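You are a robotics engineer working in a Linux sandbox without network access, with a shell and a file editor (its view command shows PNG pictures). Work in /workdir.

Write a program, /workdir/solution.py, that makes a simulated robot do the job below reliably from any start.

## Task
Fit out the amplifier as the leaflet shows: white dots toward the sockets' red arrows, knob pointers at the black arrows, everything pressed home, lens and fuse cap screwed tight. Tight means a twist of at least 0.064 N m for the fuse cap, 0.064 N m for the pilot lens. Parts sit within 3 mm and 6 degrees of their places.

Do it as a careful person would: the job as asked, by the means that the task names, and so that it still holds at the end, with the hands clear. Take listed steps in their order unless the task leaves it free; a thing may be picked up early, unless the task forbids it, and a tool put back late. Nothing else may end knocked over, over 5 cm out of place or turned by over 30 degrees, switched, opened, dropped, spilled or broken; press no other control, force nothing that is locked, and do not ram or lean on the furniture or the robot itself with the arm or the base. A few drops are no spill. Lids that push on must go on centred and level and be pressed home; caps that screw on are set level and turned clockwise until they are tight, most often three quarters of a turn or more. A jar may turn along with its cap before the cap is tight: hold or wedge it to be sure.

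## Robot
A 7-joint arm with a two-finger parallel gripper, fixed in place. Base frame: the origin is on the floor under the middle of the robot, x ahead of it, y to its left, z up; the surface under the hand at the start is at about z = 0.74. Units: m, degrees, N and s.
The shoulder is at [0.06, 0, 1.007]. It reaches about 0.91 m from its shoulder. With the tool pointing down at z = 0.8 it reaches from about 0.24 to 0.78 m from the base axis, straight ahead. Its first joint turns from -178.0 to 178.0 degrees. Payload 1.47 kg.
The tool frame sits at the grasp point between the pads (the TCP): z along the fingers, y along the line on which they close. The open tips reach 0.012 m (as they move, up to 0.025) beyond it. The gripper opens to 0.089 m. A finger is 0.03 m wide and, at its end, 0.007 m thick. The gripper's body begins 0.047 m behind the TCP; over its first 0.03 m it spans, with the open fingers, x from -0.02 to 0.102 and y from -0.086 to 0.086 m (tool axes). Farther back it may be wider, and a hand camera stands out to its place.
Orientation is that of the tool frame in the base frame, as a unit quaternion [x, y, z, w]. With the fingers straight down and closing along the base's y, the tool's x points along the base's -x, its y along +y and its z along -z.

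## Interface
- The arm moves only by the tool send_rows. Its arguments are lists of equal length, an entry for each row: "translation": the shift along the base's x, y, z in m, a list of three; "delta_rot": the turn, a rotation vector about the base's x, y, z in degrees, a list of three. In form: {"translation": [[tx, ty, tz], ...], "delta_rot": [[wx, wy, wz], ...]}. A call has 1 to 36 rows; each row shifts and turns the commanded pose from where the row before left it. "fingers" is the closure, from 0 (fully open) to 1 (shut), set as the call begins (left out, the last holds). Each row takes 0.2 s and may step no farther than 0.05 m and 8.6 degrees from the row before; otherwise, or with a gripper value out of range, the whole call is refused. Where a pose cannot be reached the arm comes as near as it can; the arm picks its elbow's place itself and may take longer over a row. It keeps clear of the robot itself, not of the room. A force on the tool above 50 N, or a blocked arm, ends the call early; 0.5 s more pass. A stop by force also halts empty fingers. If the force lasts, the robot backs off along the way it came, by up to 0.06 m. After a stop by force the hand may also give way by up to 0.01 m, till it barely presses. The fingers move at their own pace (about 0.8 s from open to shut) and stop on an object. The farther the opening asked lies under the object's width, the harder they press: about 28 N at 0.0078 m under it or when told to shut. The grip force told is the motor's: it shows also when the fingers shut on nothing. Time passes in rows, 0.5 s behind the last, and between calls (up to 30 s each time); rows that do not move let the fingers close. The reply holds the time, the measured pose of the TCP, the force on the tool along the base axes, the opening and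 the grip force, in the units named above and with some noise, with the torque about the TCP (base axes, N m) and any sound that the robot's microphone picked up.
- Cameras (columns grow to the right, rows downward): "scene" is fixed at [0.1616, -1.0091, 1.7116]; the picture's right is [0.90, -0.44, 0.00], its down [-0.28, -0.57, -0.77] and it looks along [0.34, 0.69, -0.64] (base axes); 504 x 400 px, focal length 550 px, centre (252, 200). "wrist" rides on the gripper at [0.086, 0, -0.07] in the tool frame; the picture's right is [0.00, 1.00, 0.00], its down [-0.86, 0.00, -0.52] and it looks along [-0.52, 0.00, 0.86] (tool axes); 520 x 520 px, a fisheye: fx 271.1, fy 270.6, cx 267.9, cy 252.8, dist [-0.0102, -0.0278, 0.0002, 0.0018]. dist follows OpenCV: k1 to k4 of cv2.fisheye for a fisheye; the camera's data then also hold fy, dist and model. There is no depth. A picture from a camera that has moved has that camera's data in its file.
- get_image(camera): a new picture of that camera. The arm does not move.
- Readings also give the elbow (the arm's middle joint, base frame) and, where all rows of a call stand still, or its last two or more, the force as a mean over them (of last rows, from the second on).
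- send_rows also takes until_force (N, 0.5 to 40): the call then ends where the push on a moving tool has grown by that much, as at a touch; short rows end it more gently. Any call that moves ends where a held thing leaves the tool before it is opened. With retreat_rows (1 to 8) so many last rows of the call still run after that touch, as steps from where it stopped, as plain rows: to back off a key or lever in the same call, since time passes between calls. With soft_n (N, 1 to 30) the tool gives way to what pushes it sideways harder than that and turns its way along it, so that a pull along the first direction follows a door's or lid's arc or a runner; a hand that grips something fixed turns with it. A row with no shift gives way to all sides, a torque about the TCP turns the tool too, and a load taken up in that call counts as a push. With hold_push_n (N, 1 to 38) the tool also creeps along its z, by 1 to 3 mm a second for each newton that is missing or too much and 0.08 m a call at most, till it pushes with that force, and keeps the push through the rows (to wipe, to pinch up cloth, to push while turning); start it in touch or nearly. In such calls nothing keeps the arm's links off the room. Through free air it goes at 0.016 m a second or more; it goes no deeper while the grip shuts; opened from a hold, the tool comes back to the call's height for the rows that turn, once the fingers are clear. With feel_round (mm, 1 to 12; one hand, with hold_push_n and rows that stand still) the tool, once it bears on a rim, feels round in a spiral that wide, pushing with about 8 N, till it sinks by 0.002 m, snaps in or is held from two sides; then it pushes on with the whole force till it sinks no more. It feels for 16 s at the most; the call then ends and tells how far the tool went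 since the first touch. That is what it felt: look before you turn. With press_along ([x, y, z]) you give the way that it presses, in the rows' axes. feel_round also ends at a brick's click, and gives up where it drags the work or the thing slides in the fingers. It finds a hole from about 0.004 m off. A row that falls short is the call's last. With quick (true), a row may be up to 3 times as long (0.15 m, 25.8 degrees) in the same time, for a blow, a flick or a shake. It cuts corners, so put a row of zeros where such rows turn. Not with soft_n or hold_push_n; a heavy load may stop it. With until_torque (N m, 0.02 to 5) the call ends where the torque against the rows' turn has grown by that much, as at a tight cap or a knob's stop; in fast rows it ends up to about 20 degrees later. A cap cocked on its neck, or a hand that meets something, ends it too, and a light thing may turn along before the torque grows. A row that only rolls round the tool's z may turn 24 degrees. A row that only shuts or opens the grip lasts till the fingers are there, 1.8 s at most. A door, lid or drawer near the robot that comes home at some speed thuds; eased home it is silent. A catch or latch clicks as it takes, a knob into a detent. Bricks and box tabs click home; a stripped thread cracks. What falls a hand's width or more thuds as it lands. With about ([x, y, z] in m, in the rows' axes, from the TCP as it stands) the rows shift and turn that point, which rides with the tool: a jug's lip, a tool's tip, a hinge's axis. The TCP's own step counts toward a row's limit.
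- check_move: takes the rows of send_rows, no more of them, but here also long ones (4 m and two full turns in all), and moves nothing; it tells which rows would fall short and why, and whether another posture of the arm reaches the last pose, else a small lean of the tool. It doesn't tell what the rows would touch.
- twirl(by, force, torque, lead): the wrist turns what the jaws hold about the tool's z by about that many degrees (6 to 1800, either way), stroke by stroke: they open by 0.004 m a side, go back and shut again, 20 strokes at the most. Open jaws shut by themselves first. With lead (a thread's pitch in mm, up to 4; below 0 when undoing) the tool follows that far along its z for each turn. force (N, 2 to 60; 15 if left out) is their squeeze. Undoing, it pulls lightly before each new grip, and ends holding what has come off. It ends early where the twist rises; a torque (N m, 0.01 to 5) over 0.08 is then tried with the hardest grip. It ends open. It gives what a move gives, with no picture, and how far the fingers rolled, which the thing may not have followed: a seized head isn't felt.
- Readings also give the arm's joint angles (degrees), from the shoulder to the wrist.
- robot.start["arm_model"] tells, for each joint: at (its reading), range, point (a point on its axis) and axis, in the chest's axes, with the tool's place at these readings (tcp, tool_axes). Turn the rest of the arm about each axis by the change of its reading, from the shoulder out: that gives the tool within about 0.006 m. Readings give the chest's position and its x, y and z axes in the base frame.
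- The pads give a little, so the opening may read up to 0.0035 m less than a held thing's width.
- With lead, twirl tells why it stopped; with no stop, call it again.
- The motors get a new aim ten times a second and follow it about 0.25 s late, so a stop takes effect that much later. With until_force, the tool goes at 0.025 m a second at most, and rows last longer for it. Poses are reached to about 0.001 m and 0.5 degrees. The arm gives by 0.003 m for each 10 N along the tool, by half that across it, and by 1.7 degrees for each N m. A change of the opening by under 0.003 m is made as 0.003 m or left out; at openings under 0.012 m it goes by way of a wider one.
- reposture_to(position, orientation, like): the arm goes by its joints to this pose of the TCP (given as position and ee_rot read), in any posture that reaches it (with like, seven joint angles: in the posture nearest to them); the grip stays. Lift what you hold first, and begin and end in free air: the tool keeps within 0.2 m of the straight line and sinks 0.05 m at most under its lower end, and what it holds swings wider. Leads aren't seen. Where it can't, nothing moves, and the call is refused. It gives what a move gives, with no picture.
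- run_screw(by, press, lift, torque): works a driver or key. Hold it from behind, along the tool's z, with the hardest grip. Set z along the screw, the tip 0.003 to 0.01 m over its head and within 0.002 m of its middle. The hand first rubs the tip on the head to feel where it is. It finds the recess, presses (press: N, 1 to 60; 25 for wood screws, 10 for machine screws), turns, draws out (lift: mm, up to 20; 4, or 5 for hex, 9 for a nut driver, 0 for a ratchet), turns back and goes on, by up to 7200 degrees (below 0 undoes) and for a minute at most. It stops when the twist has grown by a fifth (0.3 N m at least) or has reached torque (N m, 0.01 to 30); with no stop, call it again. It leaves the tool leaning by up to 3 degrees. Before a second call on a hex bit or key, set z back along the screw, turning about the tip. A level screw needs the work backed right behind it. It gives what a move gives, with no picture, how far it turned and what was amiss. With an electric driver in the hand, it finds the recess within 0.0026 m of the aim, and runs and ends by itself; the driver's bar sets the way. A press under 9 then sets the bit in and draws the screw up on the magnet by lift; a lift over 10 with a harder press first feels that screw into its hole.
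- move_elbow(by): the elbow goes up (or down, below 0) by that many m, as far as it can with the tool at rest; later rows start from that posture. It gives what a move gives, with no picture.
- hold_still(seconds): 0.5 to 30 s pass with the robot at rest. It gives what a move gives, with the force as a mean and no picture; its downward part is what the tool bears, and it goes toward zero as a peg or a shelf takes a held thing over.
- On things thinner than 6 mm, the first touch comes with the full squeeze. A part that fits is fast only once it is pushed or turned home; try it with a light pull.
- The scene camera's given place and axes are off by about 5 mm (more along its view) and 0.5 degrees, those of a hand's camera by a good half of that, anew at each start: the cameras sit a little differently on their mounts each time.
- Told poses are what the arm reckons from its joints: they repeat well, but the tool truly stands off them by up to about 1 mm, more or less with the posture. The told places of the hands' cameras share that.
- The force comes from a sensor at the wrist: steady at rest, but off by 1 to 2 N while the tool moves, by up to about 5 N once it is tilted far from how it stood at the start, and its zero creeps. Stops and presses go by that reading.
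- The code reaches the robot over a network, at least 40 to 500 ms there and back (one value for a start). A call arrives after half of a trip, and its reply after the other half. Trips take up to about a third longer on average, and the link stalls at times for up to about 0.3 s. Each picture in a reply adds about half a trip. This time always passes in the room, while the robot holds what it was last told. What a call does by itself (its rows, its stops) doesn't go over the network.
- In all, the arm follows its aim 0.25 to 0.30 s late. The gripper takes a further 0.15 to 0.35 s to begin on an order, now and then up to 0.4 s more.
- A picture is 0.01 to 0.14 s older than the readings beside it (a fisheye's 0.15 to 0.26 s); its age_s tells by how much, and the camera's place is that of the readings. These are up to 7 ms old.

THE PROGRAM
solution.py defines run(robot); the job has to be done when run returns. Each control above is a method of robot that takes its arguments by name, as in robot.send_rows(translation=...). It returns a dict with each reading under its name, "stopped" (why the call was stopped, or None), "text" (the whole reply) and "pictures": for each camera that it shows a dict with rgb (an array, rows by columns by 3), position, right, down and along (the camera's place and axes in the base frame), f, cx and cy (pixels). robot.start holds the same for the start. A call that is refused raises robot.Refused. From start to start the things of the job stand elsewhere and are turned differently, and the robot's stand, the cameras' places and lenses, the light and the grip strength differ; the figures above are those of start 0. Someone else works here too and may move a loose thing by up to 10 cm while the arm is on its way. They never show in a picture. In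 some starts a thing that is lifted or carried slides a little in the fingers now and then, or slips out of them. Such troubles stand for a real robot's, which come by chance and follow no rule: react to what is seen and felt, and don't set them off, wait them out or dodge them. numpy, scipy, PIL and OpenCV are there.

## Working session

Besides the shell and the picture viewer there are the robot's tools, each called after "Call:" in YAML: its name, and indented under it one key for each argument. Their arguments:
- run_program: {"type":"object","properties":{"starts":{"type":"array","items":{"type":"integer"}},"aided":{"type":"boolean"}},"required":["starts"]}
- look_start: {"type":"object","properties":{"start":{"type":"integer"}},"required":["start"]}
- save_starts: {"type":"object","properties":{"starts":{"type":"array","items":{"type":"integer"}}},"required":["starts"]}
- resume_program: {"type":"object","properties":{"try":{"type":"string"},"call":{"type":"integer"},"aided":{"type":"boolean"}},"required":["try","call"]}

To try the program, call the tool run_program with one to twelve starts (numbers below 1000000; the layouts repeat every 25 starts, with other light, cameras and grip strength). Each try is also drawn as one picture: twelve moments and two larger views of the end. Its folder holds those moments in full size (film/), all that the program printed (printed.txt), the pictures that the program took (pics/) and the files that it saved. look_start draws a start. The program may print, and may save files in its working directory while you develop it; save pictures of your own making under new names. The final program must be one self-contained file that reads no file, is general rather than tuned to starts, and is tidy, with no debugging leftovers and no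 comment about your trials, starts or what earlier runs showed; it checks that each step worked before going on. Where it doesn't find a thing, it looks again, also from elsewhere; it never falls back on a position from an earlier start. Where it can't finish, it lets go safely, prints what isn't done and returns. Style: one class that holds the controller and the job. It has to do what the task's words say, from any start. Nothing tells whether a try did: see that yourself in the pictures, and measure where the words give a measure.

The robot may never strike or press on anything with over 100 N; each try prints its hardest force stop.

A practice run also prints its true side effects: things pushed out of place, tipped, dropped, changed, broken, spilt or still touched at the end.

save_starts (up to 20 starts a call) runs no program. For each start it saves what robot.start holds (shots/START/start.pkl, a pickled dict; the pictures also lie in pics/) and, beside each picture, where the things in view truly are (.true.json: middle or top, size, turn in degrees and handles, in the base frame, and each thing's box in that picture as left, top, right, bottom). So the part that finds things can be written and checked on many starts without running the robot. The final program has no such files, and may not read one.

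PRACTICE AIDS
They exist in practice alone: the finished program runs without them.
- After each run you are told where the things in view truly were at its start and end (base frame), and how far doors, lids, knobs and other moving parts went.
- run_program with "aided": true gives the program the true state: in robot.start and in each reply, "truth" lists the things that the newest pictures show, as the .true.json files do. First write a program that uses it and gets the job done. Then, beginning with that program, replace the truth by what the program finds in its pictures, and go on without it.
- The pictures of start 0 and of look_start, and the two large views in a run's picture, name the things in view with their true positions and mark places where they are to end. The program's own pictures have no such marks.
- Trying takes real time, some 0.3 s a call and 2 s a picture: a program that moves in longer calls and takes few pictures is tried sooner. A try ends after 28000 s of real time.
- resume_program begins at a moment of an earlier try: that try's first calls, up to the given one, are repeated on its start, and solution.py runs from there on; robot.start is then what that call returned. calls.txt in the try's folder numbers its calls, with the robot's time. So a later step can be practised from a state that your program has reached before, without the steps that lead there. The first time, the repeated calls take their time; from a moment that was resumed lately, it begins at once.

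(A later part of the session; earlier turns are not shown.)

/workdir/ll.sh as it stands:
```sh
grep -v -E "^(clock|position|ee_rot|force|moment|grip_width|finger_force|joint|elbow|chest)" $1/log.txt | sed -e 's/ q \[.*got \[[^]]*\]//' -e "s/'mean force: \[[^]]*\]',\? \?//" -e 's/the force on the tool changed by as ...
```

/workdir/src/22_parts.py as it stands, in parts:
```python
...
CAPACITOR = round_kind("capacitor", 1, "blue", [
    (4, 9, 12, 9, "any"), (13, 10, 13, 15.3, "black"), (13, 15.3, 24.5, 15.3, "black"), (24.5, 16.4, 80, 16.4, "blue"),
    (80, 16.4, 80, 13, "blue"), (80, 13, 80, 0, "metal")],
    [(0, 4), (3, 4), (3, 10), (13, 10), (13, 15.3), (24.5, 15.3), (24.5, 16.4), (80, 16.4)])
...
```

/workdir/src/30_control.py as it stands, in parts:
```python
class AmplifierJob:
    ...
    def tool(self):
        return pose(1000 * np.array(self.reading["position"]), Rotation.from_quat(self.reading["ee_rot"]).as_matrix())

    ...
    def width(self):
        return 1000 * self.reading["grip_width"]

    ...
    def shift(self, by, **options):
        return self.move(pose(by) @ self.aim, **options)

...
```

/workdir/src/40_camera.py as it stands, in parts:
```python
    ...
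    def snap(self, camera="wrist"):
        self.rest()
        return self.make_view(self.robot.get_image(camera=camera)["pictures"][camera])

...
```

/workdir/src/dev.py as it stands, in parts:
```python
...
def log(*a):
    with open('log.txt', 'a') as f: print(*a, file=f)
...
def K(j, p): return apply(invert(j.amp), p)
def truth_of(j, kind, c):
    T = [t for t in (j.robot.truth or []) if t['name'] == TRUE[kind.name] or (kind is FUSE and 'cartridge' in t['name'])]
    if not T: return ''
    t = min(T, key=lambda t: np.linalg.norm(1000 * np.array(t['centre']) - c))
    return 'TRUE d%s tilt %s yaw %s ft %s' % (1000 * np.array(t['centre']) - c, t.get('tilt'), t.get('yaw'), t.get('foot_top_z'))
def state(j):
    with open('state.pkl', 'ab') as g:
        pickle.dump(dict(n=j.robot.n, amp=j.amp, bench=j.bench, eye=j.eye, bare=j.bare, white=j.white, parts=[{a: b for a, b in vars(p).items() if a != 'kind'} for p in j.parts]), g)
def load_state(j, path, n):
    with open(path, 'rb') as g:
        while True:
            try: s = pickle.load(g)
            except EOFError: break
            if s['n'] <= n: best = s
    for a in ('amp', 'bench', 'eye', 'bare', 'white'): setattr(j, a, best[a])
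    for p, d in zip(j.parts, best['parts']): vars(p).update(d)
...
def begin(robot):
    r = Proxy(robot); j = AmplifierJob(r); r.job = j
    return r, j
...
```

```bash
cd /workdir && cat src/dev.py; cat exp/full.py; cat off.py; cat t_st.py; cat t_rich.py; cat t_plan.py; cat ed.py; cat s.sh r.sh build.sh; ls runs; ls runs | wc -l; df -h . | tail -1
```

```text
import pickle, time, os, traceback
np.set_printoptions(precision=1, suppress=True, linewidth=200)
cv2.setNumThreads(1)
def log(*a):
    with open('log.txt', 'a') as f: print(*a, file=f)
SKIP = ('clock', 'position', 'ee_rot', 'force', 'moment', 'grip_width', 'finger_force', 'joint angles', 'elbow', 'chest position', 'chest axes', "joints allow a turn about the tool's z of")
class Proxy:
    def __init__(s, robot):
        s.r = robot; s.start = robot.start; s.Refused = robot.Refused; s.n = 0; s.pics = 0; s.truth = robot.start.get('truth'); s.last = robot.start; s.job = None; s.known = {}
        pickle.dump(dict(robot.start), open('start.pkl', 'wb'))
    def __getattr__(s, name):
        f = getattr(s.r, name)
        def call(**k):
            try: o = f(**k)
            except s.Refused as e:
                log('   REFUSED', name, str(e)[:200]); raise
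            s.n += 1
            if o.get('truth'): s.truth = o['truth']
            if name == 'get_image':
                with open('views.pkl', 'ab') as g: pickle.dump((s.n, dict(o), {a: b for a, b in s.last.items() if a != 'pictures'}), g)
                log('   #%d pic%d %s' % (s.n, s.pics, k['camera'])); s.pics += 1
                for t in o.get('truth') or []:
                    c = 1000 * np.array(t['centre']); old = s.known.setdefault(t['name'], [])
                    if any(np.linalg.norm(c - x) < 2.5 for x in old): continue
                    if s.pics > 11 and t['name'] in list(TRUE.values()) + ['amplifier chassis']: log('MOVED', t['name'], K(s.job, c), 'tilt', t.get('tilt'), 'yaw', t.get('yaw'), 'call', s.n)
                    old.append(c)
                return o
            if 'position' in o: s.last = o
            extra = [x[:140] for x in o['text'].split('\n') if x.split(':')[0] not in SKIP and not x.startswith('mean force')]
            if name != 'hold_still' and 'position' in o:
                p = 1000 * np.array(o['position'])
                if s.job is not None and s.job.amp is not None: p = apply(invert(s.job.amp), p)
                opts = {a: (round(b, 3) if isinstance(b, float) else b) for a, b in k.items() if a not in ('translation', 'delta_rot', 'position', 'orientation', 'like')}
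                if name == 'reposture_to':
                    log('   #%d t%.0f swing K%s q%s dq%.0f' % (s.n, o['clock'], p.round(), np.round(o['joint angles']).astype(int), np.abs(np.array(o['joint angles']) - k['like']).max()), extra or '')
                else:
                    log('   #%d t%.0f %s K%s F%s w%.1f/%.0f' % (s.n, o['clock'], name[:5], p, np.array(o['force']), 1000 * o['grip_width'], o['finger_force']), opts or '', extra or '')
            return o
        return call

TRUE = {'capacitor': 'plug-in capacitor', 'rectifier': 'rectifier valve', 'preamp valve': 'preamp valve', 'power valve': 'power valve', 'shield': 'valve shield', 'guard': 'valve guard', 'fuse cap': 'fuse cap', 'lens': 'pilot lens', 'knob': 'pointer knob', 'fuse': 'cartridge fuse'}
def K(j, p): return apply(invert(j.amp), p)
def truth_of(j, kind, c):
    T = [t for t in (j.robot.truth or []) if t['name'] == TRUE[kind.name] or (kind is FUSE and 'cartridge' in t['name'])]
    if not T: return ''
    t = min(T, key=lambda t: np.linalg.norm(1000 * np.array(t['centre']) - c))
    return 'TRUE d%s tilt %s yaw %s ft %s' % (1000 * np.array(t['centre']) - c, t.get('tilt'), t.get('yaw'), t.get('foot_top_z'))
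def state(j):
    with open('state.pkl', 'ab') as g:
        pickle.dump(dict(n=j.robot.n, amp=j.amp, bench=j.bench, eye=j.eye, bare=j.bare, white=j.white, parts=[{a: b for a, b in vars(p).items() if a != 'kind'} for p in j.parts]), g)
def load_state(j, path, n):
    with open(path, 'rb') as g:
        while True:
            try: s = pickle.load(g)
            except EOFError: break
            if s['n'] <= n: best = s
    for a in ('amp', 'bench', 'eye', 'bare', 'white'): setattr(j, a, best[a])
    for p, d in zip(j.parts, best['parts']): vars(p).update(d)
def show(j, x):
    if isinstance(x, SimpleNamespace):
        if hasattr(x, 'kind'): return x.kind.name
        if hasattr(x, 'cost'): return 'hop(%.1f/%.1f %s)' % (x.cost, getattr(x, 'least', 0), 'final' if x.final else 'rest')
        return '.'
    if callable(x): return '.'
    if isinstance(x, np.ndarray): return str(K(j, x[:3, 3])) if x.shape == (4, 4) else (str(x) if x.size < 5 else '.')
    if isinstance(x, (float, np.floating)): return '%.2f' % x
    if isinstance(x, (list, tuple)): return '.'
    return str(x)
def traced(name):
    f = getattr(AmplifierJob, name)
    def g(j, *a, **k):
        t = time.process_time()
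        if name in ('push_on', 'insert_fuse', 'screw_on', 'fit_knob', 'take', 'survey', 'recover', 'nudge', 'make_room', 'secure'): log('>', name, *[show(j, x) for x in a], 'call', j.robot.n); state(j)
        try: o = f(j, *a, **k)
        except RuntimeError as e:
            log('!', name, e); raise
        extra = ''
        p = a[0] if a and hasattr(a[0], 'kind') else None
        if name in ('locate', 'find_dot') and p.at is not None:
            extra = 'K%s tilt %.0f head %.1f q%.2f ' % (K(j, middle(p.kind, p.at)), lean(p.at[:3, 2]), heading(p.at[:3, 0]), getattr(p, 'quality', 0)) + truth_of(j, p.kind, middle(p.kind, p.at))
        if name == 'confirm': extra = 'q%.2f off %.1f' % j.dbg
        if name in ('seat', 'lower') and j.held: extra = 'above %.1f' % j.above(a[0])
        if name == 'press': extra = str(j.heard)
        if name == 'plan_nudge': log('< plan_nudge', show(j, o[0]), o[1]); return o
        if name in ('push_on', 'insert_fuse', 'screw_on', 'fit_knob', 'take', 'recover', 'nudge', 'make_room', 'drive'): return o
        if name == 'dot_in': extra = '%s from %.0f c%.2f z%.1f' % (o[0] and round(float(o[0]), 1), o[1], *j.dbg[1:])
        if name == 'end_is_closed': extra = 'ratio %.2f facing %.2f' % j.dbg
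        if name.startswith('plan_'):
            h = p.kind.holds[o.hold]; extra = 'lean %d>%d end K%s' % (lean(-(o.start @ h)[:3, 2]), lean(-(o.end @ h)[:3, 2]), K(j, middle(p.kind, o.end)).round()) + ' pitch %d %s' % (lean(-h[:3, 2]), getattr(o, 'stroke', ''))
        if name == 'check_chassis': extra = '%s %.2f' % (j.amp[:3, 3], heading(j.amp[:, 0]))
        if name == 'survey': extra = ' '.join('%s%s' % (q.kind.name[:3], None if q.at is None else K(j, middle(q.kind, q.at))[:2].round().astype(int)) for q in j.parts if not q.fitted)
        log('<', name, '' if o is None or name == 'dot_in' else show(j, o), extra, 'cpu%.0f' % (time.process_time() - t) if time.process_time() - t > 2 else '')
        if name in ('locate', 'survey', 'find_dot', 'press'): state(j)
        return o
    setattr(AmplifierJob, name, g)
for _n in vars(AmplifierJob).copy():
    if _n in 'push_on insert_fuse screw_on fit_knob recover nudge make_room drive plan_nudge take press survey locate find_dot confirm dot_in plan_hop plan_fit check_chassis lower seat end_is_closed plan_screw'.split(): traced(_n)
def begin(robot):
    r = Proxy(robot); j = AmplifierJob(r); r.job = j
    return r, j
def one(j, kind): return [p for p in j.parts if p.kind is kind and not p.fitted][0]
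def check(j, p):
    j.look(middle(p.kind, p.at), 170, j.solids(), j.amp[:3, 0] - Z); log('END', p.kind.name, truth_of(j, p.kind, middle(p.kind, p.at)))

def run(robot):
    r, j = begin(robot)
    fk = j.find_kit
    def find():
        fk(); pickle.dump((j.amp, j.eye), open('cal.pkl', 'wb')); log('KIT', j.amp[:3, 3], heading(j.amp[:, 0]))
    j.find_kit = find
    try:
        j.work()
        for y in (70, -70): j.look(apply(j.amp, (-20, y, PLATE + 30)), 230, j.solids(), 0.5 * j.amp[:3, 0] - Z)
    except Exception:
        log(traceback.format_exc()[-900:])
    state(j); log('CPU', time.process_time(), 'RSS', __import__('resource').getrusage(0).ru_maxrss // 1000)
import glob,sys,pickle,json,time,os
exec(''.join(open(f).read() for f in sorted(glob.glob('/workdir/src/[0-8]*.py'))))
np.set_printoptions(precision=1,suppress=True,linewidth=200)
cv2.setNumThreads(1)
class Fake:
    class Refused(Exception): pass
    def __init__(s,start): s.start=start
def load_views(run):
    out=[]
    with open(run+'/views.pkl','rb') as f:
        while True:
            try: out.append(pickle.load(f))
            except EOFError: return out
def tile(ims,k):
    h=max(i.shape[0] for i in ims);w=max(i.shape[1] for i in ims)
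    ims=[np.pad(i,((0,h-i.shape[0]),(0,w-i.shape[1]),(0,0))) for i in ims]
    while len(ims)%k: ims=ims+[np.zeros_like(ims[0])]
    return np.vstack([np.hstack(ims[i:i+k]) for i in range(0,len(ims),k)])
def label(im,t,y=14):
    im=np.ascontiguousarray(np.clip(im,0,255).astype(np.uint8));cv2.putText(im,str(t),(3,y),0,0.45,(255,255,0),1);return im
def save(im,name='a'): cv2.imwrite('/workdir/tmp/%s.png'%name,np.clip(im,0,255).astype(np.uint8)[:,:,::-1])
def restore(run):
    j=AmplifierJob(Fake(pickle.load(open(run+'/start.pkl','rb'))))
    if os.path.exists(run+'/cal.pkl'):
        j.amp,j.eye=pickle.load(open(run+'/cal.pkl','rb'));j.bench=j.amp
    return j
def view_of(j,rec):
    j.reading=rec[2];v=j.make_view(list(rec[1]['pictures'].values())[0]);v.truth=rec[1].get('truth');v.n=rec[0];return v
RUNS=sorted(glob.glob('/workdir/runs/012_start*'),key=lambda r:int(r.split('start')[1]))
def close_views(run):
    """[(truth, [views])] of a survey run"""
    j=restore(run);L=load_views(run);todo=pickle.load(open(run+'/todo.pkl','rb'));k=11;out=[]
    for t in todo:
        if 'cartridge' in t['name']: continue
        n=2 if max(t['size'])>0.05 or 'lens' in t['name'] else 1
        out.append((t,[view_of(j,x) for x in L[k:k+n]]));k+=n
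    return j,out
def billboard(v,c,size,n=300,up=None,ticks=0):
    d=unit(v.pose[:3,3]-c);f=along(c,d,v.pose[:3,1] if up is None else -np.asarray(up,float))
    P=plan_view(f,size/2,size/2,size/(n-1));px=project(v,P).astype(np.float32)
    im=label(cv2.remap(v.rgb,px[...,0],px[...,1],cv2.INTER_CUBIC),'')
    if ticks:
        for a in np.arange(-20,21)*ticks:
            for b in np.arange(-20,21)*ticks:
                cv2.circle(im,(int(round((n-1)*(.5+a/size))),int(round((n-1)*(.5+b/size)))),1,(255,0,0) if a==0 or b==0 else (0,255,0),-1)
    return im
from off import *
def states(run):
    S=[]
    with open(run+'/state.pkl','rb') as g:
        while True:
            try: S.append(pickle.load(g))
            except EOFError: return S
def at_call(run,n=1e9):
    j=restore(run);s=[x for x in states(run) if x['n']<=n][-1]
    for a in ('amp','bench','eye','bare','white'): setattr(j,a,s[a])
    for p,d in zip(j.parts,s['parts']): vars(p).update(d)
    return j
def last_views(run,j,n=1e9,k=2):
    return [view_of(j,x) for x in load_views(run) if x[0]<=n][-k:]
if __name__=='__main__':
    ims=[]
    for a in sys.argv[1].split(','):
        r,n=a.split(':');run='runs/'+r;j=at_call(run,int(n))
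        for v in last_views(run,j,int(n),int(sys.argv[2]) if len(sys.argv)>2 else 1):
            im=label(v.rgb,'%s #%d'%(r[4:],v.n))
            for p in j.parts:
                if p.at is not None and not p.fitted:
                    for q in project(v,apply(p.at,p.kind.skin)): cv2.circle(im,(int(q[0]),int(q[1])),0,(0,255,0),-1)
            ims.append(im[:440])
    save(tile(ims,3))
from t_st import *
def rich(kind):
    out=[]
    prof=lambda z0,z1: max([h[0] for a,h in kind.solids if a[2,3]-h[1]<z1 and a[2,3]+h[1]>z0])
    for z in np.arange(-4,kind.height+5,6.):
        for pitch in range(30,151,15):
            for flip in (0,180):
                for depth in (2,4,8):
                    w=2*prof(z-15,z+15)
                    out.append((z,pitch,flip,depth,w))
    return np.array(out)
for a in sys.argv[1].split(','):
    r,n,name=a.split(':');j=at_call('runs/'+r,int(n))
    for p in j.parts:
      if p.kind.name.startswith(name) and not p.fitted and p.at is not None:
        k=p.kind;R=rich(k);solids=j.solids(p);rolls=turn(Z,np.arange(0,360,7.5));print('==',a,apply(invert(j.amp),middle(k,p.at)).round())
        for margin in (8,4):
            res=[]
            for w in np.unique(R[:,4]):
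                S=R[R[:,4]==w];H=pose(np.outer(S[:,0],Z))@turn(Y,180+S[:,1])@turn(Z,S[:,2])@pose(np.outer(S[:,3]-fingertips(w),Z))
                T=(p.at@rolls)[:,None]@H;c=j.ease(T,w+margin,solids)
                for i,h in zip(*np.nonzero(np.isfinite(c))): res.append((c[i,h],*S[h],lean(-T[i,h,:3,2])))
            res=np.array(res).reshape(-1,7)
            for d in (2,4,8):
                q=res[res[:,4]==d]
                if len(q): print(' margin',margin,'depth',d,'n',len(q),'z',sorted(set(q[:,1].astype(int).tolist())),'best',q[q[:,0].argmin()].round(1).tolist())
from t_sur import *
exec(open('src/dev.py').read().split('def show')[0].split('TRUE =')[1].split('\n',1)[1])
for s in sys.argv[1].split(','):
    j=restore(f'runs/012_start{s}');j.bare=pickle.load(open(f'tmp/bare{s}.pkl','rb'));t0=time.time();o=[]
    for p,at in zip(j.parts,pickle.load(open(f'tmp/sur{s}.pkl','rb'))): p.at=at
    txt=[]
    def take(p,hop):
        h=p.kind.holds[hop.hold];txt.append('%s%.1f/%d>%d%s'%('' if p is cur else p.kind.name[:3],hop.cost,lean(-(hop.start@h)[:3,2]),lean(-(hop.end@h)[:3,2]),'s%d'%hop.stroke if hasattr(hop,'stroke') else ''));j.held=p
    def set_down(at):
        j.held.at=pose(at[:3,3]*[1,1,0]+j.ground(at[:3,3])*Z) if j.held.kind.height<30 and lean(at[:3,2])<30 else at
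    def nudge(p):
        tool,sh=j.plan_nudge(p,j.solids(p))
        if tool is None: raise RuntimeError('NONE')
        roll=abs(unit(sh)@p.at[:3,2])<.3;txt.append('ROLL' if roll else 'PUSH');p.at=pose(sh/2 if roll else sh-6*unit(sh))@p.at
    j.take,j.set_down,j.nudge=take,set_down,nudge
    j.examine=lambda p:[0];j.find_dot=lambda p:None;j.pointer_in=lambda v,a:np.random.rand()*360
    for k,pl,*_ in j.steps():
        cur=[p for p in j.parts if p.kind is k and not p.fitted][0];txt.clear()
        if cur.at is None: txt.append('missing')
        else:
            try: j.fetch(cur,j.amp@pl)
            except RuntimeError as e: txt.append('!!'+str(e))
        cur.at=j.amp@pl;cur.fitted=True;o.append(k.name[:3]+' '+' '.join(txt))
    print(s,'%.0fs'%(time.time()-t0),' | '.join(o),flush=True)
def sub(f,a,b,n=1):
    f='/workdir/src/'+[x for x in __import__('os').listdir('/workdir/src') if x.startswith(f)][0]
    s=open(f).read();assert a in s,(f,a);open(f,'w').write(s.replace(a,b) if n==0 else s.replace(a,b,n))
def cut(f,a,b,new):
    f='/workdir/src/'+[x for x in __import__('os').listdir('/workdir/src') if x.startswith(f)][0]
    s=open(f).read();i=s.index(a);k=s.index(b,i+1) if b else len(s);open(f,'w').write(s[:i]+new+s[k:])
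# s.sh run: troubles only
for r in "$@"; do echo "== $r: $(cat runs/$r/printed.txt | tr '\n' '|' | cut -c1-700)"; grep -E "^(!|TIGHT|CPU|> nudge|> make_room|Trace|[A-Za-z]*Error)|heard: (pop|crash|thud|crack)|REFUSED|out of reach|left the tool|blocked" runs/$r/log.txt | cut -c1-150 | uniq | head -40; done
# r.sh run from to: log between call numbers, without swings and pictures
awk -v a=$2 -v b=$3 '{if (match($0,/^   #[0-9]+/)) n=substr($0,5,RLENGTH-4)+0} n>=a && n<=b' runs/$1/log.txt | grep -v " pic[0-9]" | sed -e 's/the force on the tool changed by as much as was asked[^"]*/F/' -e 's/send_ //' -e "s/'stops so far[^']*'//" -e 's/  */ /g' -e "s/{'until_force': \([0-9.]*\)}/u\1/" -e "s/{'fingers': \([0-9.]*\)}/g/" -e 's/\["stopped in row \([0-9]*\): F"\]/S\1/' | grep -v "${4:-swing K}" | cut -c1-${5:-170}
#!/bin/sh
# build.sh [experiment file]: without one, the clean program
if [ -n "$1" ]; then cat src/[0-8]*.py src/dev.py "$1" > solution.py; else cat src/[0-9]*.py > solution.py; fi
python3 -m py_compile solution.py && wc -l solution.py
002_start1
004_start0
005_start0
005_start12
005_start5
006_start0
006_start12
007_start6
008_start12
009_start1
010_start0
011_start14
011_start15
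012_start0
012_start1
012_start10
012_start13
012_start14
012_start15
012_start18
012_start2
012_start3
012_start4
012_start7
012_start9
013_start0
013_start7
014_start13
014_start7
014_start9
015_start7
015_start9
016_start7
017_start7
018_start7
019_start7
020_start7
021_start7
022_start13
022_start14
022_start7
023_start0
023_start1
023_start11
023_start2
023_start3
023_start4
023_start5
023_start6
023_start8
023_start9
51
/dev/vda        252G  5.0G   77G   7% /
```

```bash
cd /workdir && cat t_lay.py; python t_lay.py | head -120
```

```text
from off import *
AB={'plug-in capacitor':'C','rectifier valve':'R','preamp valve':'a','power valve':'P','valve shield':'S','valve guard':'G','fuse cap':'c','pilot lens':'L','pointer knob':'k'}
for s in range(25):
    T={}
    for f in glob.glob(f'shots/{s}/pics/*.true.json'):
        for t in json.load(open(f))['things']: T[(t['name'],tuple(t['centre']))]=t
    j=AmplifierJob(Fake(pickle.load(open(f'shots/{s}/start.pkl','rb'))));V=[j.make_view(p) for p in j.robot.start['pictures'].values()]
    K=max((j.match_chassis(v,(450,0),600,np.arange(0,360,15),6) for v in V),key=lambda m:m[0])[1]
    ch=[t for t in T.values() if 'chassis' in t['name']]
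    if ch: K[:2,3]=1000*np.array(ch[0]['centre'][:2])
    sh=apply(invert(K),[60,0,0])
    o=[]
    for t in sorted(T.values(),key=lambda t:AB.get(t['name'],'z')):
        if t['name'] in AB:
            p=apply(invert(K),1000*np.array(t['centre']));n=AB[t['name']]
            if n in 'kcL' and t.get('tilt',0)<3: continue
            if t.get('tilt',0)<3: o.append(n+'^');continue
            o.append('%s(%d,%d,%d/%d)'%(n,*p[:2],p[2]-740,t.get('tilt',0)))
    print(s,round(heading(K[:,0])),'J1',sh[:2].round().astype(int),' '.join(o))
0 0 J1 [-505   20] C(139,165,25/90) G(121,-302,30/90) L(-50,-361,13/27) P(141,3,23/91) P^ R(131,82,26/86) S(-41,328,28/90) S(109,357,26/101) a(191,245,22/90) a(93,284,23/93)
1 0 J1 [-510  210] C(225,205,16/90) G^ P(163,-184,23/91) P(-201,-334,15/91) R(156,6,26/86) S(-50,352,26/80) S(81,352,26/80) a(153,130,23/93) a(-49,247,23/93) k(-125,212,13/26)
2 0 J1 [-564    6] C(26,250,25/90) G^ L(-48,-397,10/139) P(130,-120,23/91) P(-31,-266,23/91) R(148,-181,26/86) S(-59,294,28/90) S(146,271,28/90) a(67,181,23/93) a(25,323,23/93) k(-127,286,13/32)
3 0 J1 [-555  170] C(155,148,25/90) G^ L(-111,-353,14/32) P(152,63,23/91) P(-79,-177,23/91) R(171,-114,26/86) S(-115,478,20/90) S(183,315,27/90) a(80,198,23/93) a(88,313,23/93)
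4 0 J1 [-505  220] C(246,336,17/90) G^ L(-73,-402,10/90) P(15,-275,23/91) P(-121,-255,21/100) R(162,-50,26/86) S(-2,321,28/90) S(132,339,27/90) a(142,171,23/93) a(-95,336,23/94)
5 0 J1 [-505   20] C(20,278,25/90) G(45,-310,30/90) P(124,-129,23/91) P(-36,-208,23/91) R(141,-194,26/86) S(134,346,27/90) S(-145,505,20/90) a(85,261,23/92) a(122,294,23/93)
6 0 J1 [-505   20] C(178,217,24/90) G^ P(77,-193,23/91) P(-110,-263,22/90) R(150,1,26/86) S(-16,278,28/90) S(170,285,27/90) a(164,161,23/93) a(147,380,15/93)
7 0 J1 [-505  -30] C(171,161,25/90) G^ P(172,-29,23/91) P(-108,-353,22/102) R(155,-195,26/86) S(-70,323,27/90) S(153,285,28/90) a^ a(-171,338,15/93)
8 0 J1 [-505   20] C(175,251,25/90) G^ P(90,-223,23/91) P(-123,-295,21/101) R(146,-129,26/86) S(-34,330,28/90) S(152,368,19/90) a(160,185,23/93) a(36,329,23/93)
9 0 J1 [-505   20] C(142,258,25/90) G^ L(-42,-380,9/166) P(171,20,23/91) P^ R(138,-173,26/86) S(-70,311,28/90) S(-5,292,28/90) a(58,271,23/93) a(73,340,23/93)
10 0 J1 [-522  108] C(132,177,25/90) G^ L(-69,-373,13/27) P(163,-117,23/93) P(-249,-237,15/91) R(149,-228,26/86) S(-19,323,27/90) S(168,289,27/90) a^ a^
11 0 J1 [-510   12] C^ G(111,-256,43/82) P(64,-187,23/91) P(-33,-200,23/91) R(157,-87,26/86) S(-11,259,28/90) S(124,340,27/90) a(137,130,23/93) a(98,276,23/93)
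12 0 J1 [-505   20] C^ G(135,-321,30/90) P^ P(-10,-185,23/91) R(153,-50,26/86) S(49,372,25/82) S(118,326,27/90) a(138,162,23/93) a^ k(-118,228,13/30)
13 0 J1 [-555  -30] C(219,240,17/91) G(92,-310,30/90) P(177,-73,23/91) P(-44,-314,23/91) R(99,-229,26/86) S(141,291,28/90) S(152,380,20/90) a(26,266,23/94) a(-102,233,23/93)
14 180 J1 [575  20] C(32,245,25/90) G(109,-277,49/87) P(203,-93,16/92) P^ R(118,-51,26/86) S(-41,332,27/90) S(201,349,26/100) a(238,271,15/92) a(128,374,15/93)
15 -45 J1 [-572  -37] C(135,193,24/90) G^ P(177,-58,23/93) P^ R(171,39,26/86) S(161,366,19/90) S(-16,328,27/90) a^ a(-130,383,15/93)
16 0 J1 [-505  -80] C(142,183,24/90) G^ P(126,-60,23/91) P(99,-428,15/91) R(102,-232,25/87) S(92,363,25/81) S(140,280,27/90) a(34,203,23/93) a(-17,350,23/114)
17 0 J1 [-505   20] C(154,166,25/90) G(57,-293,30/90) P(181,-61,23/91) P(-80,-478,15/91) R(55,-182,25/87) S(199,320,26/80) S(-32,260,28/90) a(105,229,23/93) a(71,332,23/93)
18 0 J1 [-505  -80] C(173,143,25/90) G(53,-249,37/87) P(174,-89,23/91) P(-29,-284,23/91) R(151,-3,26/86) S(-97,272,28/90) S(130,375,19/90) a(215,313,18/82) a(18,291,23/92)
19 0 J1 [-555  120] C(113,169,24/90) G(-35,-289,30/90) P(188,-219,22/90) P(-197,-393,15/91) R(155,-73,26/86) S(-21,335,27/90) S(106,292,27/90) a(31,214,23/93) a(-3,263,23/93)
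20 0 J1 [-505   70] C(79,180,25/90) G(98,-283,30/90) L(-110,-356,13/30) P(140,-115,23/91) P^ R(145,-186,26/86) S(187,357,26/101) S(106,370,19/90) a(269,238,15/93) a(78,267,23/93)
21 0 J1 [-555  170] C(102,196,24/90) G^ P(127,-168,23/91) P(-225,-187,15/91) R(141,-9,26/86) S(-78,333,27/90) S(121,318,27/90) a(35,197,23/93) a(287,303,15/92)
22 0 J1 [-504  120] C(174,278,24/91) G^ P(169,93,23/91) P(-117,-229,21/101) R(166,-110,26/86) S(180,345,27/90) S(63,503,19/90) a(129,162,23/93) a(-139,214,15/91)
23 0 J1 [-510  126] C(138,172,25/90) G(97,-306,30/90) P(163,-57,23/91) P(-33,-244,23/91) R(147,-189,26/86) S(-21,349,27/90) S(-96,371,25/81) a(87,270,23/93) a(168,298,23/93) k(-125,276,13/27)
24 0 J1 [-505 -180] C(155,149,25/90) G(158,-190,30/90) P(136,-39,23/91) P(-217,-240,15/91) R(89,-241,26/86) S(30,328,28/90) S(131,331,27/90) a(47,256,23/93) a(-126,305,19/79)
```

```bash
cd /workdir && sh s.sh 023_start5; grep -n "^[<>!M]" runs/023_start5/log.txt | sed -n 1,45p | cut -c1-170; grep -c "left the tool" runs/023_start*/log.txt
```

```text
== 023_start5: the capacitor slipped out of the fingers; trying again|the fingers met something on their way to the capacitor; trying again|the fingers met something on their way to the capacitor; trying again|the capacitor didn't go into its place; trying again|the preamp valve has been moved; trying again|no way to take the power valve; trying again|no way to take the power valve; trying again|no way to take the power valve; trying again|no way to take the power valve; trying again|no way to take the power valve; trying again|no way to take the power valve; trying again|no way to take the power valve; trying again|no way to take the power valve; trying again|not done: power valve, shield, shield, guard, 
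   #149 t294 send_ K[ 15.6 301.5 805.7] F[-0.1  0.3  0.4] w21.6/0 {'until_force': 15} ['stopped in row 5: the held thing left the tool; the commanded 
! take the capacitor slipped out of the fingers
! push_on the capacitor slipped out of the fingers
> make_room capacitor call 162
! take the fingers met something on their way to the capacitor
! push_on the fingers met something on their way to the capacitor
! take the fingers met something on their way to the capacitor
! push_on the fingers met something on their way to the capacitor
   REFUSED reposture_to it found no way there; nothing moved
! seat the capacitor didn't go into its place
! push_on the capacitor didn't go into its place
! seat the capacitor didn't go into its place
! confirm the preamp valve has been moved
! take the preamp valve has been moved
! push_on the preamp valve has been moved
> make_room power valve call 627
> nudge power valve call 627
> make_room power valve call 642
> nudge power valve call 642
! nudge no way to take the power valve
! make_room no way to take the power valve
! push_on no way to take the power valve
> make_room power valve call 653
> nudge power valve call 653
! nudge no way to take the power valve
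! make_room no way to take the power valve
! push_on no way to take the power valve
> make_room power valve call 667
> nudge power valve call 667
> make_room power valve call 774
> nudge power valve call 774
! nudge no way to take the power valve
! make_room no way to take the power valve
! push_on no way to take the power valve
> make_room power valve call 789
> nudge power valve call 789
! nudge no way to take the power valve
! make_room no way to take the power valve
! push_on no way to take the power valve
> make_room power valve call 804
18:< press 0.37 set() 
20:> survey call 22
33:< survey  gua[  44 -309] cap[ 20 278] pre[123 294] pre[ 85 261] rec[ 141 -195] shi[135 347] shiNone kno[-28 204] kno[-73 265] kno[-124  130] pow[ -37 -209] pow[ 122 -1
36:< check_chassis  [565.6 -19.4   0.4] 0.07 
37:> push_on rectifier [ 62.  -32.  805.5] 13 7 call 43
43:< locate . K[ 142.  -194.9  766.5] tilt 90 head 34.7 q0.80 TRUE d[-1.8  0.2 -0.9] tilt 86 yaw 163.0 ft [0.743, 0.788] cpu3
44:< plan_hop hop(7.1/0.0 rest) lean 14>4 end K[-195. -345.  758.] pitch 89  
45:> take rectifier hop(7.1/0.0 rest) call 50
49:< confirm  q0.87 off 0.6 
58:< lower  above 2.1 
63:MOVED rectifier valve [-211.  -332.3  757.6] tilt 86 yaw 144.0 call 67
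66:< locate . K[-211.7 -332.6  757.8] tilt 86 head -122.1 q0.69 TRUE d[ 0.7  0.3 -0.2] tilt 86 yaw 144.0 ft [0.733, 0.782] 
67:< plan_hop hop(3.2/0.0 final) lean 40>45 end K[ 60. 225. 798.] pitch 45  
68:> take rectifier hop(3.2/0.0 rest) call 70
71:< confirm  q0.70 off 1.4 
80:< lower  above 1.0 
81:< seat  above 1.0 
87:MOVED rectifier valve [ 60.7 224.3 798.6] tilt 0 yaw 172.0 call 87
90:< locate . K[ 60.  225.2 798.5] tilt 0 head 0.0 q0.57 TRUE d[ 0.7 -0.8  0.1] tilt 0 yaw 172.0 ft [0.749, 0.849] cpu3
93:< dot_in  None from -161 c-0.00 z10.0 
96:< dot_in  None from -1 c-0.00 z10.0 
100:< dot_in  80.7 from 90 c1.39 z24.0 
101:< find_dot  K[ 60.  225.2 798.5] tilt 0 head 80.7 q0.57 TRUE d[ 0.7 -0.8  0.1] tilt 0 yaw 172.0 ft [0.749, 0.849] 
102:< plan_fit hop(0.5/0.2 final) lean 0>0 end K[ 62. -32. 855.] pitch 0  
103:> take rectifier hop(0.5/0.2 final) call 100
108:< confirm  q0.71 off 0.2 
117:< lower  above 10.5 
123:< seat  above 1.3 
136:< press 0.80 {'snap'} 
139:MOVED rectifier valve [ 61.4 -32.7 854.6] tilt 0 yaw -88.0 call 135
140:< check_chassis  [565.7 -19.3   0.4] 0.10 
141:> push_on capacitor [ 62.   32.  805.5] 13 7 call 135
147:< locate . K[ 20.7 277.8 763.7] tilt 90 head 169.0 q0.86 TRUE d[-0.9 -0.6  0.8] tilt 90 yaw -179.0 ft [0.746, 0.783] cpu3
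148:< plan_hop hop(6.7/0.0 final) lean 21>75 end K[ -10. -225.  789.] pitch 75  cpu2
149:> take capacitor hop(6.7/0.0 rest) call 142
153:< confirm  q0.69 off 0.9 
157:! take the capacitor slipped out of the fingers
158:! push_on the capacitor slipped out of the fingers
159:> recover call 149
164:MOVED plug-in capacitor [ 25.8 278.2 763.6] tilt 90 yaw 2.0 call 155
165:< check_chassis  [565.6 -19.4   0.4] 0.09 
166:> push_on capacitor [ 62.   32.  805.5] 13 7 call 155
172:< locate . K[ 27.3 279.3 763.7] tilt 90 head -178.6 q0.85 TRUE d[-1.5 -1.  -0.2] tilt 90 yaw 2.0 ft [0.745, 0.784] cpu3
173:< plan_hop hop(inf/0.0 final) lean 89>0 end K[ 60. 225. 789.] pitch 0  cpu3
174:> make_room capacitor call 162
runs/023_start0/log.txt:0
runs/023_start1/log.txt:0
runs/023_start11/log.txt:0
runs/023_start2/log.txt:0
runs/023_start3/log.txt:3
runs/023_start4/log.txt:4
runs/023_start5/log.txt:1
runs/023_start6/log.txt:0
runs/023_start8/log.txt:0
runs/023_start9/log.txt:3
```

```bash
cd /workdir && sh r.sh 023_start5 225 345 XXXX 150 | head -120; grep -n "left the tool" runs/023_start4/log.txt | cut -c1-330 | head -2
```

```text
 #225 t440 swing K[ 69. 229. 904.] q[ 15 30 -1 88 19 63 -114] dq1 
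 #226 t441 swing K[ 59. 226. 853.] q[ 15 35 0 87 18 64 -114] dq0 
 #229 t444 swing K[ 37. 280. 871.] q[ 25 23 3 106 -12 39 -145] dq3 
< locate . K[ 26.7 279.1 763.8] tilt 90 head -82.0 q0.85 TRUE d[-1.2 -1.1 -0.2] tilt 90 yaw 2.0 ft [0.745, 0.784] cpu3
< plan_hop hop(10.3/0.0 final) lean 15>75 end K[ 60. 225. 789.] pitch 75 cpu3
> take capacitor hop(10.3/0.0 rest) call 231
 #232 t455 swing K[ 27. 288. 830.] q[ 31 38 1 85 -15 65 -53] dq1 
< confirm q0.68 off 1.0 
 #235 t460 K[ 26.5 274.8 782.4] F[0.4 0.4 0.1] w40.5/0 u7 
 #236 t461 K[ 26.4 274.5 782.2] F[0.5 0.4 0.2] w32.3/23 g 
 #237 t464 K[ 26. 274.7 822.7] F[ 0.1 0.6 -0.6] w32.3/23 u15 
 #238 t465 swing K[ 38. 282. 874.] q[ 30 33 1 88 -15 63 -53] dq0 
 REFUSED reposture_to it found no way there; nothing moved
 #239 t468 swing K[ 29. 240. 821.] q[ 37 43 1 85 -42 76 42] dq0 
 #240 t471 swing K[ 51. 241. 826.] q[ 45 53 -2 84 -69 88 138] dq2 
 #241 t473 K[ 50.7 240.7 801.9] F[-2. 0.7 1.4] w32.3/22 u5 
 #242 t477 K[ 50.7 240.9 785.4] F[-1.9 0.7 2.4] w32.3/23 u4 S17
< lower above 1.0 
< seat above 1.0 
 #243 t478 K[ 50.7 240.9 785.4] F[-1.9 0.8 2.1] w40.5/0 g 
 #244 t480 K[ 26. 282.4 797.9] F[-1.8 0.7 2.1] w40.5/0 
 #245 t483 swing K[ 67. 208. 999.] q[ 16 6 0 118 30 27 143] dq0 
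 #246 t485 swing K[ 57. 206. 895.] q[ 16 16 0 117 30 27 143] dq0 
MOVED plug-in capacitor [ 59.4 225. 788.6] tilt 0 yaw 132.0 call 248
 #249 t489 swing K[ 68. 210. 895.] q[ 9 38 0 77 26 78 60] dq0 
< locate . K[ 59.7 224.8 789. ] tilt 0 head 0.0 q0.67 TRUE d[-0.3 0.2 -0.4] tilt 0 yaw 132.0 ft [0.749, 0.829] cpu3
 #252 t496 swing K[ 1. 286. 884.] q[ 27 14 -1 120 20 28 121] dq1 
 #253 t497 swing K[-10. 280. 836.] q[ 27 19 -1 119 19 29 121] dq1 
< dot_in None from -161 c0.00 z10.0 
 #256 t501 swing K[106. 303. 833.] q[24 45 1 76 0 55 85] dq1 
< dot_in 48.8 from -1 c0.40 z18.4 
 #259 t504 swing K[ 69. 342. 862.] q[ 33 48 0 63 -10 73 63] dq1 
 #260 t506 swing K[ 56. 335. 806.] q[ 33 54 0 62 -10 74 63] dq0 
< dot_in 41.6 from 49 c1.29 z18.8 
< find_dot K[ 59.7 224.8 789. ] tilt 0 head 41.6 q0.67 TRUE d[-0.3 0.2 -0.4] tilt 0 yaw 132.0 ft [0.749, 0.829] 
< plan_fit hop(0.7/0.2 final) lean 0>0 end K[ 62. 32. 846.] pitch 0 
> take capacitor hop(0.7/0.2 final) call 262
 #263 t510 swing K[ 69. 228. 914.] q[20 26 0 92 0 57 83] dq0 
 #264 t511 swing K[ 60. 224. 861.] q[20 31 0 92 0 57 83] dq0 
< confirm q0.70 off 0.7 
 #267 t516 K[ 59.9 224.5 811.3] F[ 0.8 1. -0.3] w40.5/0 u7 
 #268 t518 K[ 59.8 224.5 811.4] F[ 0.6 0.8 -0.2] w32.8/22 g 
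 #269 t520 K[ 59.4 224.7 851.5] F[ 0.5 1. -0.8] w32.8/22 u15 
 #270 t521 swing K[ 76. 232. 958.] q[21 22 -1 93 1 55 83] dq0 
 #271 t525 swing K[ 69. 32. 958.] q[ -2 17 4 98 -1 60 -73] dq4 
 #272 t526 swing K[ 63. 33. 910.] q[ 1 22 1 98 0 60 -73] dq1 
 #273 t528 K[ 62.4 32.8 909.9] F[0.5 0.6 0.8] w32.3/22 u5 S2
< lower above 42.0 
 #275 t530 K[ 62. 32.6 909.9] F[1.7 1.5 2.5] w32.3/22 
 #276 t532 K[ 62.1 32.7 909.9] F[-0.2 0.7 7.3] w32.3/23 
 #277 t534 K[ 61.6 32.3 909.7] F[0.1 1.1 9.1] w32.3/22 
 #278 t535 K[ 61.6 32.3 909.7] F[-0.1 1.1 10.4] w32.3/23 
 #279 t536 K[ 60.8 31.4 909.4] F[ 0.6 0.6 -0.9] w32.3/22 
 #280 t539 K[ 62.1 34. 909.6] F[0.6 0.9 0. ] w32.3/22 u4 S7
 #282 t542 K[ 62.2 34. 909.6] F[-0.3 0.9 2.7] w32.3/22 
 #283 t543 K[ 61.8 33.8 909.6] F[-0.2 1.4 6.2] w32.3/23 
 #284 t545 K[ 61.5 33.8 910. ] F[-0.3 1.1 8.5] w32.3/22 
 #285 t546 K[ 61.7 33.7 909.9] F[-0.8 0.8 11.1] w32.3/23 
 #286 t548 K[ 61.4 33.6 909.9] F[ 1. 0.9 -0.1] w32.3/22 
 #287 t550 K[ 61.4 30.1 907.7] F[ 0.5 0.9 -0.8] w32.3/23 u4 S9
 #289 t553 K[ 60.7 30.3 905.8] F[ 0.7 0.8 -0.8] w32.3/22 
 #290 t555 K[ 60.4 30.5 902.9] F[ 1.2 0.8 -0.8] w32.3/23 
 #291 t556 K[ 60.5 30.4 900.5] F[ 0.8 0.9 -0.7] w32.3/22 
 #292 t558 K[ 60.2 30.5 898.8] F[ 3.5 1.4 -0.6] w32.3/22 
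 #293 t560 K[ 60. 30.6 897.6] F[3.3 0.3 2.4] w32.3/23 
 #294 t561 K[ 60.5 30.3 897.5] F[0.9 1. 5.9] w32.3/22 
 #295 t563 K[ 60.6 30.3 897.3] F[ 0.6 0.7 10. ] w32.3/22 
 #296 t564 K[ 60.4 30.4 897.6] F[1. 0.8 0.8] w32.3/23 
 #297 t566 K[ 63. 31.8 901.2] F[-1.2 1.1 -0.1] w32.3/22 u4 S5
 #299 t569 K[ 62.7 32.4 898.9] F[-1.3 -0.2 -0.7] w32.3/22 
 #300 t570 K[ 62.5 32.1 897.9] F[-0.6 0.2 2. ] w32.3/22 
 #301 t572 K[ 62.5 32. 897.8] F[-2. 0.3 6.5] w32.3/22 
 #302 t574 K[ 62.6 32. 897.8] F[-3.5 0.3 9.7] w32.3/23 
 #303 t575 K[ 62.2 31.9 897.7] F[-2. 0.7 10.1] w32.3/23 
 #304 t576 K[ 61.6 31.9 897.6] F[-2.9 -0.3 2.9] w32.3/22 
 #305 t578 K[ 61.4 32.8 897.8] F[0.2 0.2 0.3] w32.3/22 u4 S7
 #307 t581 K[ 61.1 32.9 897.7] F[0.6 0.1 2.5] w32.3/22 
 #308 t583 K[ 61.3 32.8 897.5] F[-0.7 0.1 7. ] w32.3/22 
 #309 t584 K[ 60.9 32.7 897.4] F[0.1 0.7 9. ] w32.3/22 
 #310 t586 K[ 60.6 32.7 897.4] F[-0.1 0.7 10.3] w32.3/22 
 #311 t587 K[ 60.9 32.8 897.9] F[0.8 0.6 0.5] w32.3/23 
 #312 t589 K[ 63.5 35.7 900.2] F[0.3 0.1 0. ] w32.3/22 u4 S6
 #314 t592 K[ 63.2 35.7 900.1] F[0.8 0. 2.4] w32.3/22 
 #315 t594 K[ 63.2 35.7 900.1] F[-0.6 -0.2 6.8] w32.3/22 
 #316 t595 K[ 62.7 35.6 900.1] F[0.2 0.3 8.9] w32.3/22 
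 #317 t597 K[ 62.7 35.5 900. ] F[ 0. 0.3 10.2] w32.3/22 
 #318 t598 K[ 62.5 35.6 900. ] F[0.9 0.2 0.3] w32.3/22 
 #319 t600 K[ 62.5 35.3 900.1] F[ 0.4 0.3 -0.2] w32.3/22 u4 S2
 #321 t602 K[ 61.9 35.5 899.8] F[ 0.8 -0.2 2.8] w32.3/22 
 #322 t604 K[ 61.9 35.5 899.7] F[-0.4 -0.5 7.2] w32.3/23 
 #323 t606 K[ 61.6 35.4 899.4] F[-0.2 0.1 9.7] w32.3/22 
 #324 t607 K[ 61.7 35.3 899.4] F[0.1 0.1 9.5] w32.3/22 
 #325 t608 K[ 61.7 35.2 899.4] F[-0.4 0.2 11. ] w32.3/22 
 #326 t610 K[ 61.5 35.1 899.3] F[0.7 0.4 0.5] w32.3/22 
 #327 t612 K[ 63.2 34. 898.2] F[-0.2 0.6 -0.4] w32.3/22 u4 S9
 #329 t615 K[ 63.2 34.1 898.1] F[-0.9 0.2 2.6] w32.3/22 
 #330 t617 K[ 62.9 33.9 897.8] F[-0.9 0.8 6.4] w32.3/22 
 #331 t618 K[ 62.8 34. 897.6] F[-0.5 0.4 8.7] w32.3/22 
 #332 t620 K[ 62.8 34.2 897.5] F[-1.4 -0.3 10.1] w32.3/22 
 #333 t621 K[ 62.6 34.2 898.1] F[-2. 0.8 1.7] w32.3/22 
 #334 t624 K[ 61.6 31. 897.7] F[0.8 1.2 0.2] w32.3/22 u4 S9
 #336 t626 K[ 61.1 31.5 897.6] F[0.9 0.4 2.8] w32.3/23 
 #337 t628 K[ 61.1 31.2 897.6] F[0. 1.1 6.6] w32.3/22 
 #338 t630 K[ 61.1 31.2 897.5] F[0.2 0.8 8.9] w32.3/22 
 #339 t631 K[ 60.5 31.1 897.4] F[ 0.6 0.7 11.3] w32.3/22 
 #340 t633 K[ 60. 31.1 898. ] F[ 2.8 0.6 -0.1] w32.3/22 
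 #341 t635 K[ 61.6 33.7 898.2] F[ 2.3 -0.3 0.2] w32.3/22 u4 S8
 #343 t638 K[ 61.1 33.8 898.1] F[ 3.2 -1.1 2.2] w32.3/22 
 #344 t640 K[ 61.1 33.7 897.7] F[ 1.7 -1. 6.2] w32.3/22 
 #345 t641 K[ 60.8 33.9 897.6] F[ 1.8 -1.5 8.8] w32.3/22 
611:   #540 t1116 swing K[-150. -237.  820.] q[-47  54  -2  58  -7  92 105] dq5 ['stopped: the held thing left the tool; the commanded pose is now the measured one']
612:! lower a move was stopped: the held thing left the tool; the commanded pose is now the measured one
```

```bash
cd /workdir && for s in 0 1 2 3 4 5 6 8 9 11; do echo "== $s: $(grep -E '^(< lower|< seat|! take .*slipped|! lower|! seat)' runs/023_start$s/log.txt | sed -e 's/< lower  above /L/' -e 's/< seat  above /S/' -e 's/! take the \(.*\) slipped.*/SLIP(\1)/' -e 's/! lower.*/LOWERFAIL/' -e 's/! seat.*/SEATFAIL/' | tr -d ' ' | tr '\n' ' ')"; done; cat exp/m6.py; grep -h "left the tool" runs/023_start[349]/log.txt | grep "^   #" | cut -c1-110
```

```text
== 0: 
== 1: L2.2 S2.2 L0.7 S0.7 
== 2: L2.7 S2.7 L4.9 S4.9 L-0.4 S-0.4 L0.6 S0.6 L-0.0 L0.5 S0.5 L1.0 S1.0 
== 3: LOWERFAIL 
== 4: L0.4 L3.4 S3.4 L11.0 S2.9 L-0.7 S-0.7 L9.8 S3.8 L-0.2 L0.9 S0.9 L2.2 S2.2 L0.3 S0.3 L1.3 S1.3 L2.1 S2.1 L11.3 S1.1 L0.2 L-0.9 LOWERFAIL SEATFAIL L8.0 S0.6 L0.5 S0.5 L-1.5 L0.3 S0.3 L0.9 L2.8 
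== 5: L2.1 L1.0 S1.0 L10.5 S1.3 SLIP(capacitor) L1.5 S1.5 L1.0 S1.0 L42.0 SEATFAIL L37.7 SEATFAIL L0.8 S0.8 L1.0 S1.0 L-0.2 L1.4 S1.4 L11.0 S1.0 L8.5 L0.6 S0.6 L10.2 S2.7 
== 6: L0.7 S0.7 L10.1 S4.0 L0.1 L-3.2 S-3.2 L10.9 S1.9 L8.4 S0.0 L1.2 S1.2 L1.5 S1.5 L0.1 S0.1 L5.8 S5.8 L-3.1 S-3.1 L0.9 S0.9 L1.2 S1.2 L1.2 S1.2 L-0.1 S-0.1 L1.1 S1.1 
== 8: L9.6 S1.5 L0.5 S0.5 L0.4 S0.4 L10.1 S1.2 L-0.2 L0.3 S0.3 L0.8 S0.8 L0.3 L1.1 S1.1 L0.6 S0.6 L9.7 S1.7 L0.7 S0.7 L1.6 S1.6 L0.8 S0.8 L0.3 L13.2 S3.8 L0.0 
== 9: L6.4 S-2.1 L0.8 S0.8 L-1.5 S-1.5 L0.6 S0.6 L8.1 SEATFAIL L0.7 L0.3 S0.3 L10.6 S0.7 L-0.1 L8.6 S-0.7 L1.2 S1.2 L0.7 S0.7 L8.4 S-0.9 L0.8 S0.8 L-3.8 L-0.0 S-0.0 L-3.9 L0.3 S0.3 L13.9 S3.3 L16.2 S0.7 L1.5 L-1.7 L2.2 
== 11: L0.8 S0.8 L0.7 S0.7 L1.1 S1.1 L-2.7 S-2.7 L0.5 S0.5 L-3.1 S-3.1 L10.3 S0.9 L-0.1 

def test(j, part, goal, entry, rim):
    hop = j.fetch(part, goal); axis, width = goal[:3, 3], part.kind.widths[hop.hold]
    j.lower(hop.end, entry)
    for a in [(1,0),(1.7,0),(2.5,0),(3.4,0),(-1,0),(-1.7,0),(-2.5,0),(0,1),(0,1.7),(0,2.5),(0,-1),(0,-1.7),(0,-2.5),(0,0)]:
        log('PROBE', a, '%.1f' % j.probe(hop.end, *a), j.reading['force'])
    start = j.aim; total = 0
    for d in (0, 5, 5, 10, 10, 15, 15, 30, 30):
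        j.shift(-1.2 * Z)
        if d: j.twist(axis, -d, step=3)
        total += d; here = j.aim; f = j.reading['force']
        held = j.shift(5 * Z, step=0.6, until_force=4)
        log('PULL', total, held, '%.1f' % j.above(goal), f, j.reading['force'])
        j.move(pose(1.2 * Z) @ here, step=1)
        if total >= hop.stroke - 10: break
    for stroke in range(12):
        j.grip(part.kind.opening)
        j.twist(axis, total, step=8)
        zero = j.torque(axis)
        j.grip(width - 9); first = j.aim
        stopped = j.twist(axis, -hop.stroke, rise=-hop.stroke / 200, until_torque=0.1)
        total = -wrap(heading((j.tool() @ invert(first))[:, 0]))
        log('STROKE', stroke, 'turned %.0f torque %.3f zero %.3f above %.1f' % (total, j.torque(axis) - zero, zero, j.above(goal)), j.reading['force'], j.width())
        if stopped: break
    for i in range(12):
        j.twist(axis, -2); t = j.torque(axis) - zero
        log('STEP', i, '%.3f' % t, j.reading['force'])
        if t > 0.12: break
    j.let_go(goal)
    log('TOP', j.press(apply(goal, part.kind.height * Z)))

def run(robot):
    r, j = begin(robot)
    try:
        load_state(j, '/workdir/runs/019_start7/state.pkl', 73)
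        S = j.steps()
        for s in S[10:12]:
            j.carry_out(s[0], s[1], lambda *a: test(j, *a), *s[3:]); check(j, [p for p in j.parts if p.kind is s[0] and p.fitted][-1])
    except Exception:
        log(traceback.format_exc()[-700:])
    state(j); log('CPU', time.process_time())
   #60 t107 swing K[ 208. -103.  968.] q[-21  51   0  55  10  41 -59] dq0 ['stopped: the held thing left the t
   #540 t1116 swing K[-150. -237.  820.] q[-47  54  -2  58  -7  92 105] dq5 ['stopped: the held thing left the
   #1662 t3259 send_ K[-68.  -60.7 862. ] F[ 1.3  1.3 -0.4] w12.0/0 {'until_force': 25} ['stopped in row 6: th
   #1682 t3291 send_ K[-61.4 -55.1 864. ] F[1.4 1.  0.3] w11.6/0 {'until_force': 25} ['stopped in row 7: the h
   #1701 t3320 send_ K[-68.8 -60.5 862. ] F[1.4 1.1 0.3] w11.6/0 {'until_force': 25} ['stopped in row 6: the h
```

```bash
cd /workdir && sed -n 266,276p runs/023_start5/calls.txt | cut -c1-150; cat > exp/n1.py <<'EOF'

def run(robot):
    r, j = begin(robot)
    try:
        load_state(j, '/workdir/runs/023_start5/state.pkl', 265)
        for k in range(2):
            v = j.snap(); log('HELD', K(j, j.tool()[:3, 3]), j.width(), truth_of(j, CAPACITOR, j.tool()[:3, 3]))
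            j.snap('scene')
            j.shift(60 * Z)
    except Exception:
        log(traceback.format_exc()[-700:])
EOF
sh build.sh exp/n1.py
```

```text
266 512.5 s get_image
267 515.9 s send_rows
268 517.5 s send_rows
269 519.9 s send_rows
270 521.2 s reposture_to
271 525.3 s reposture_to
272 526.4 s reposture_to
273 527.6 s send_rows
274 528.9 s hold_still
275 530.5 s send_rows
276 532.1 s send_rows
1900 solution.py
```

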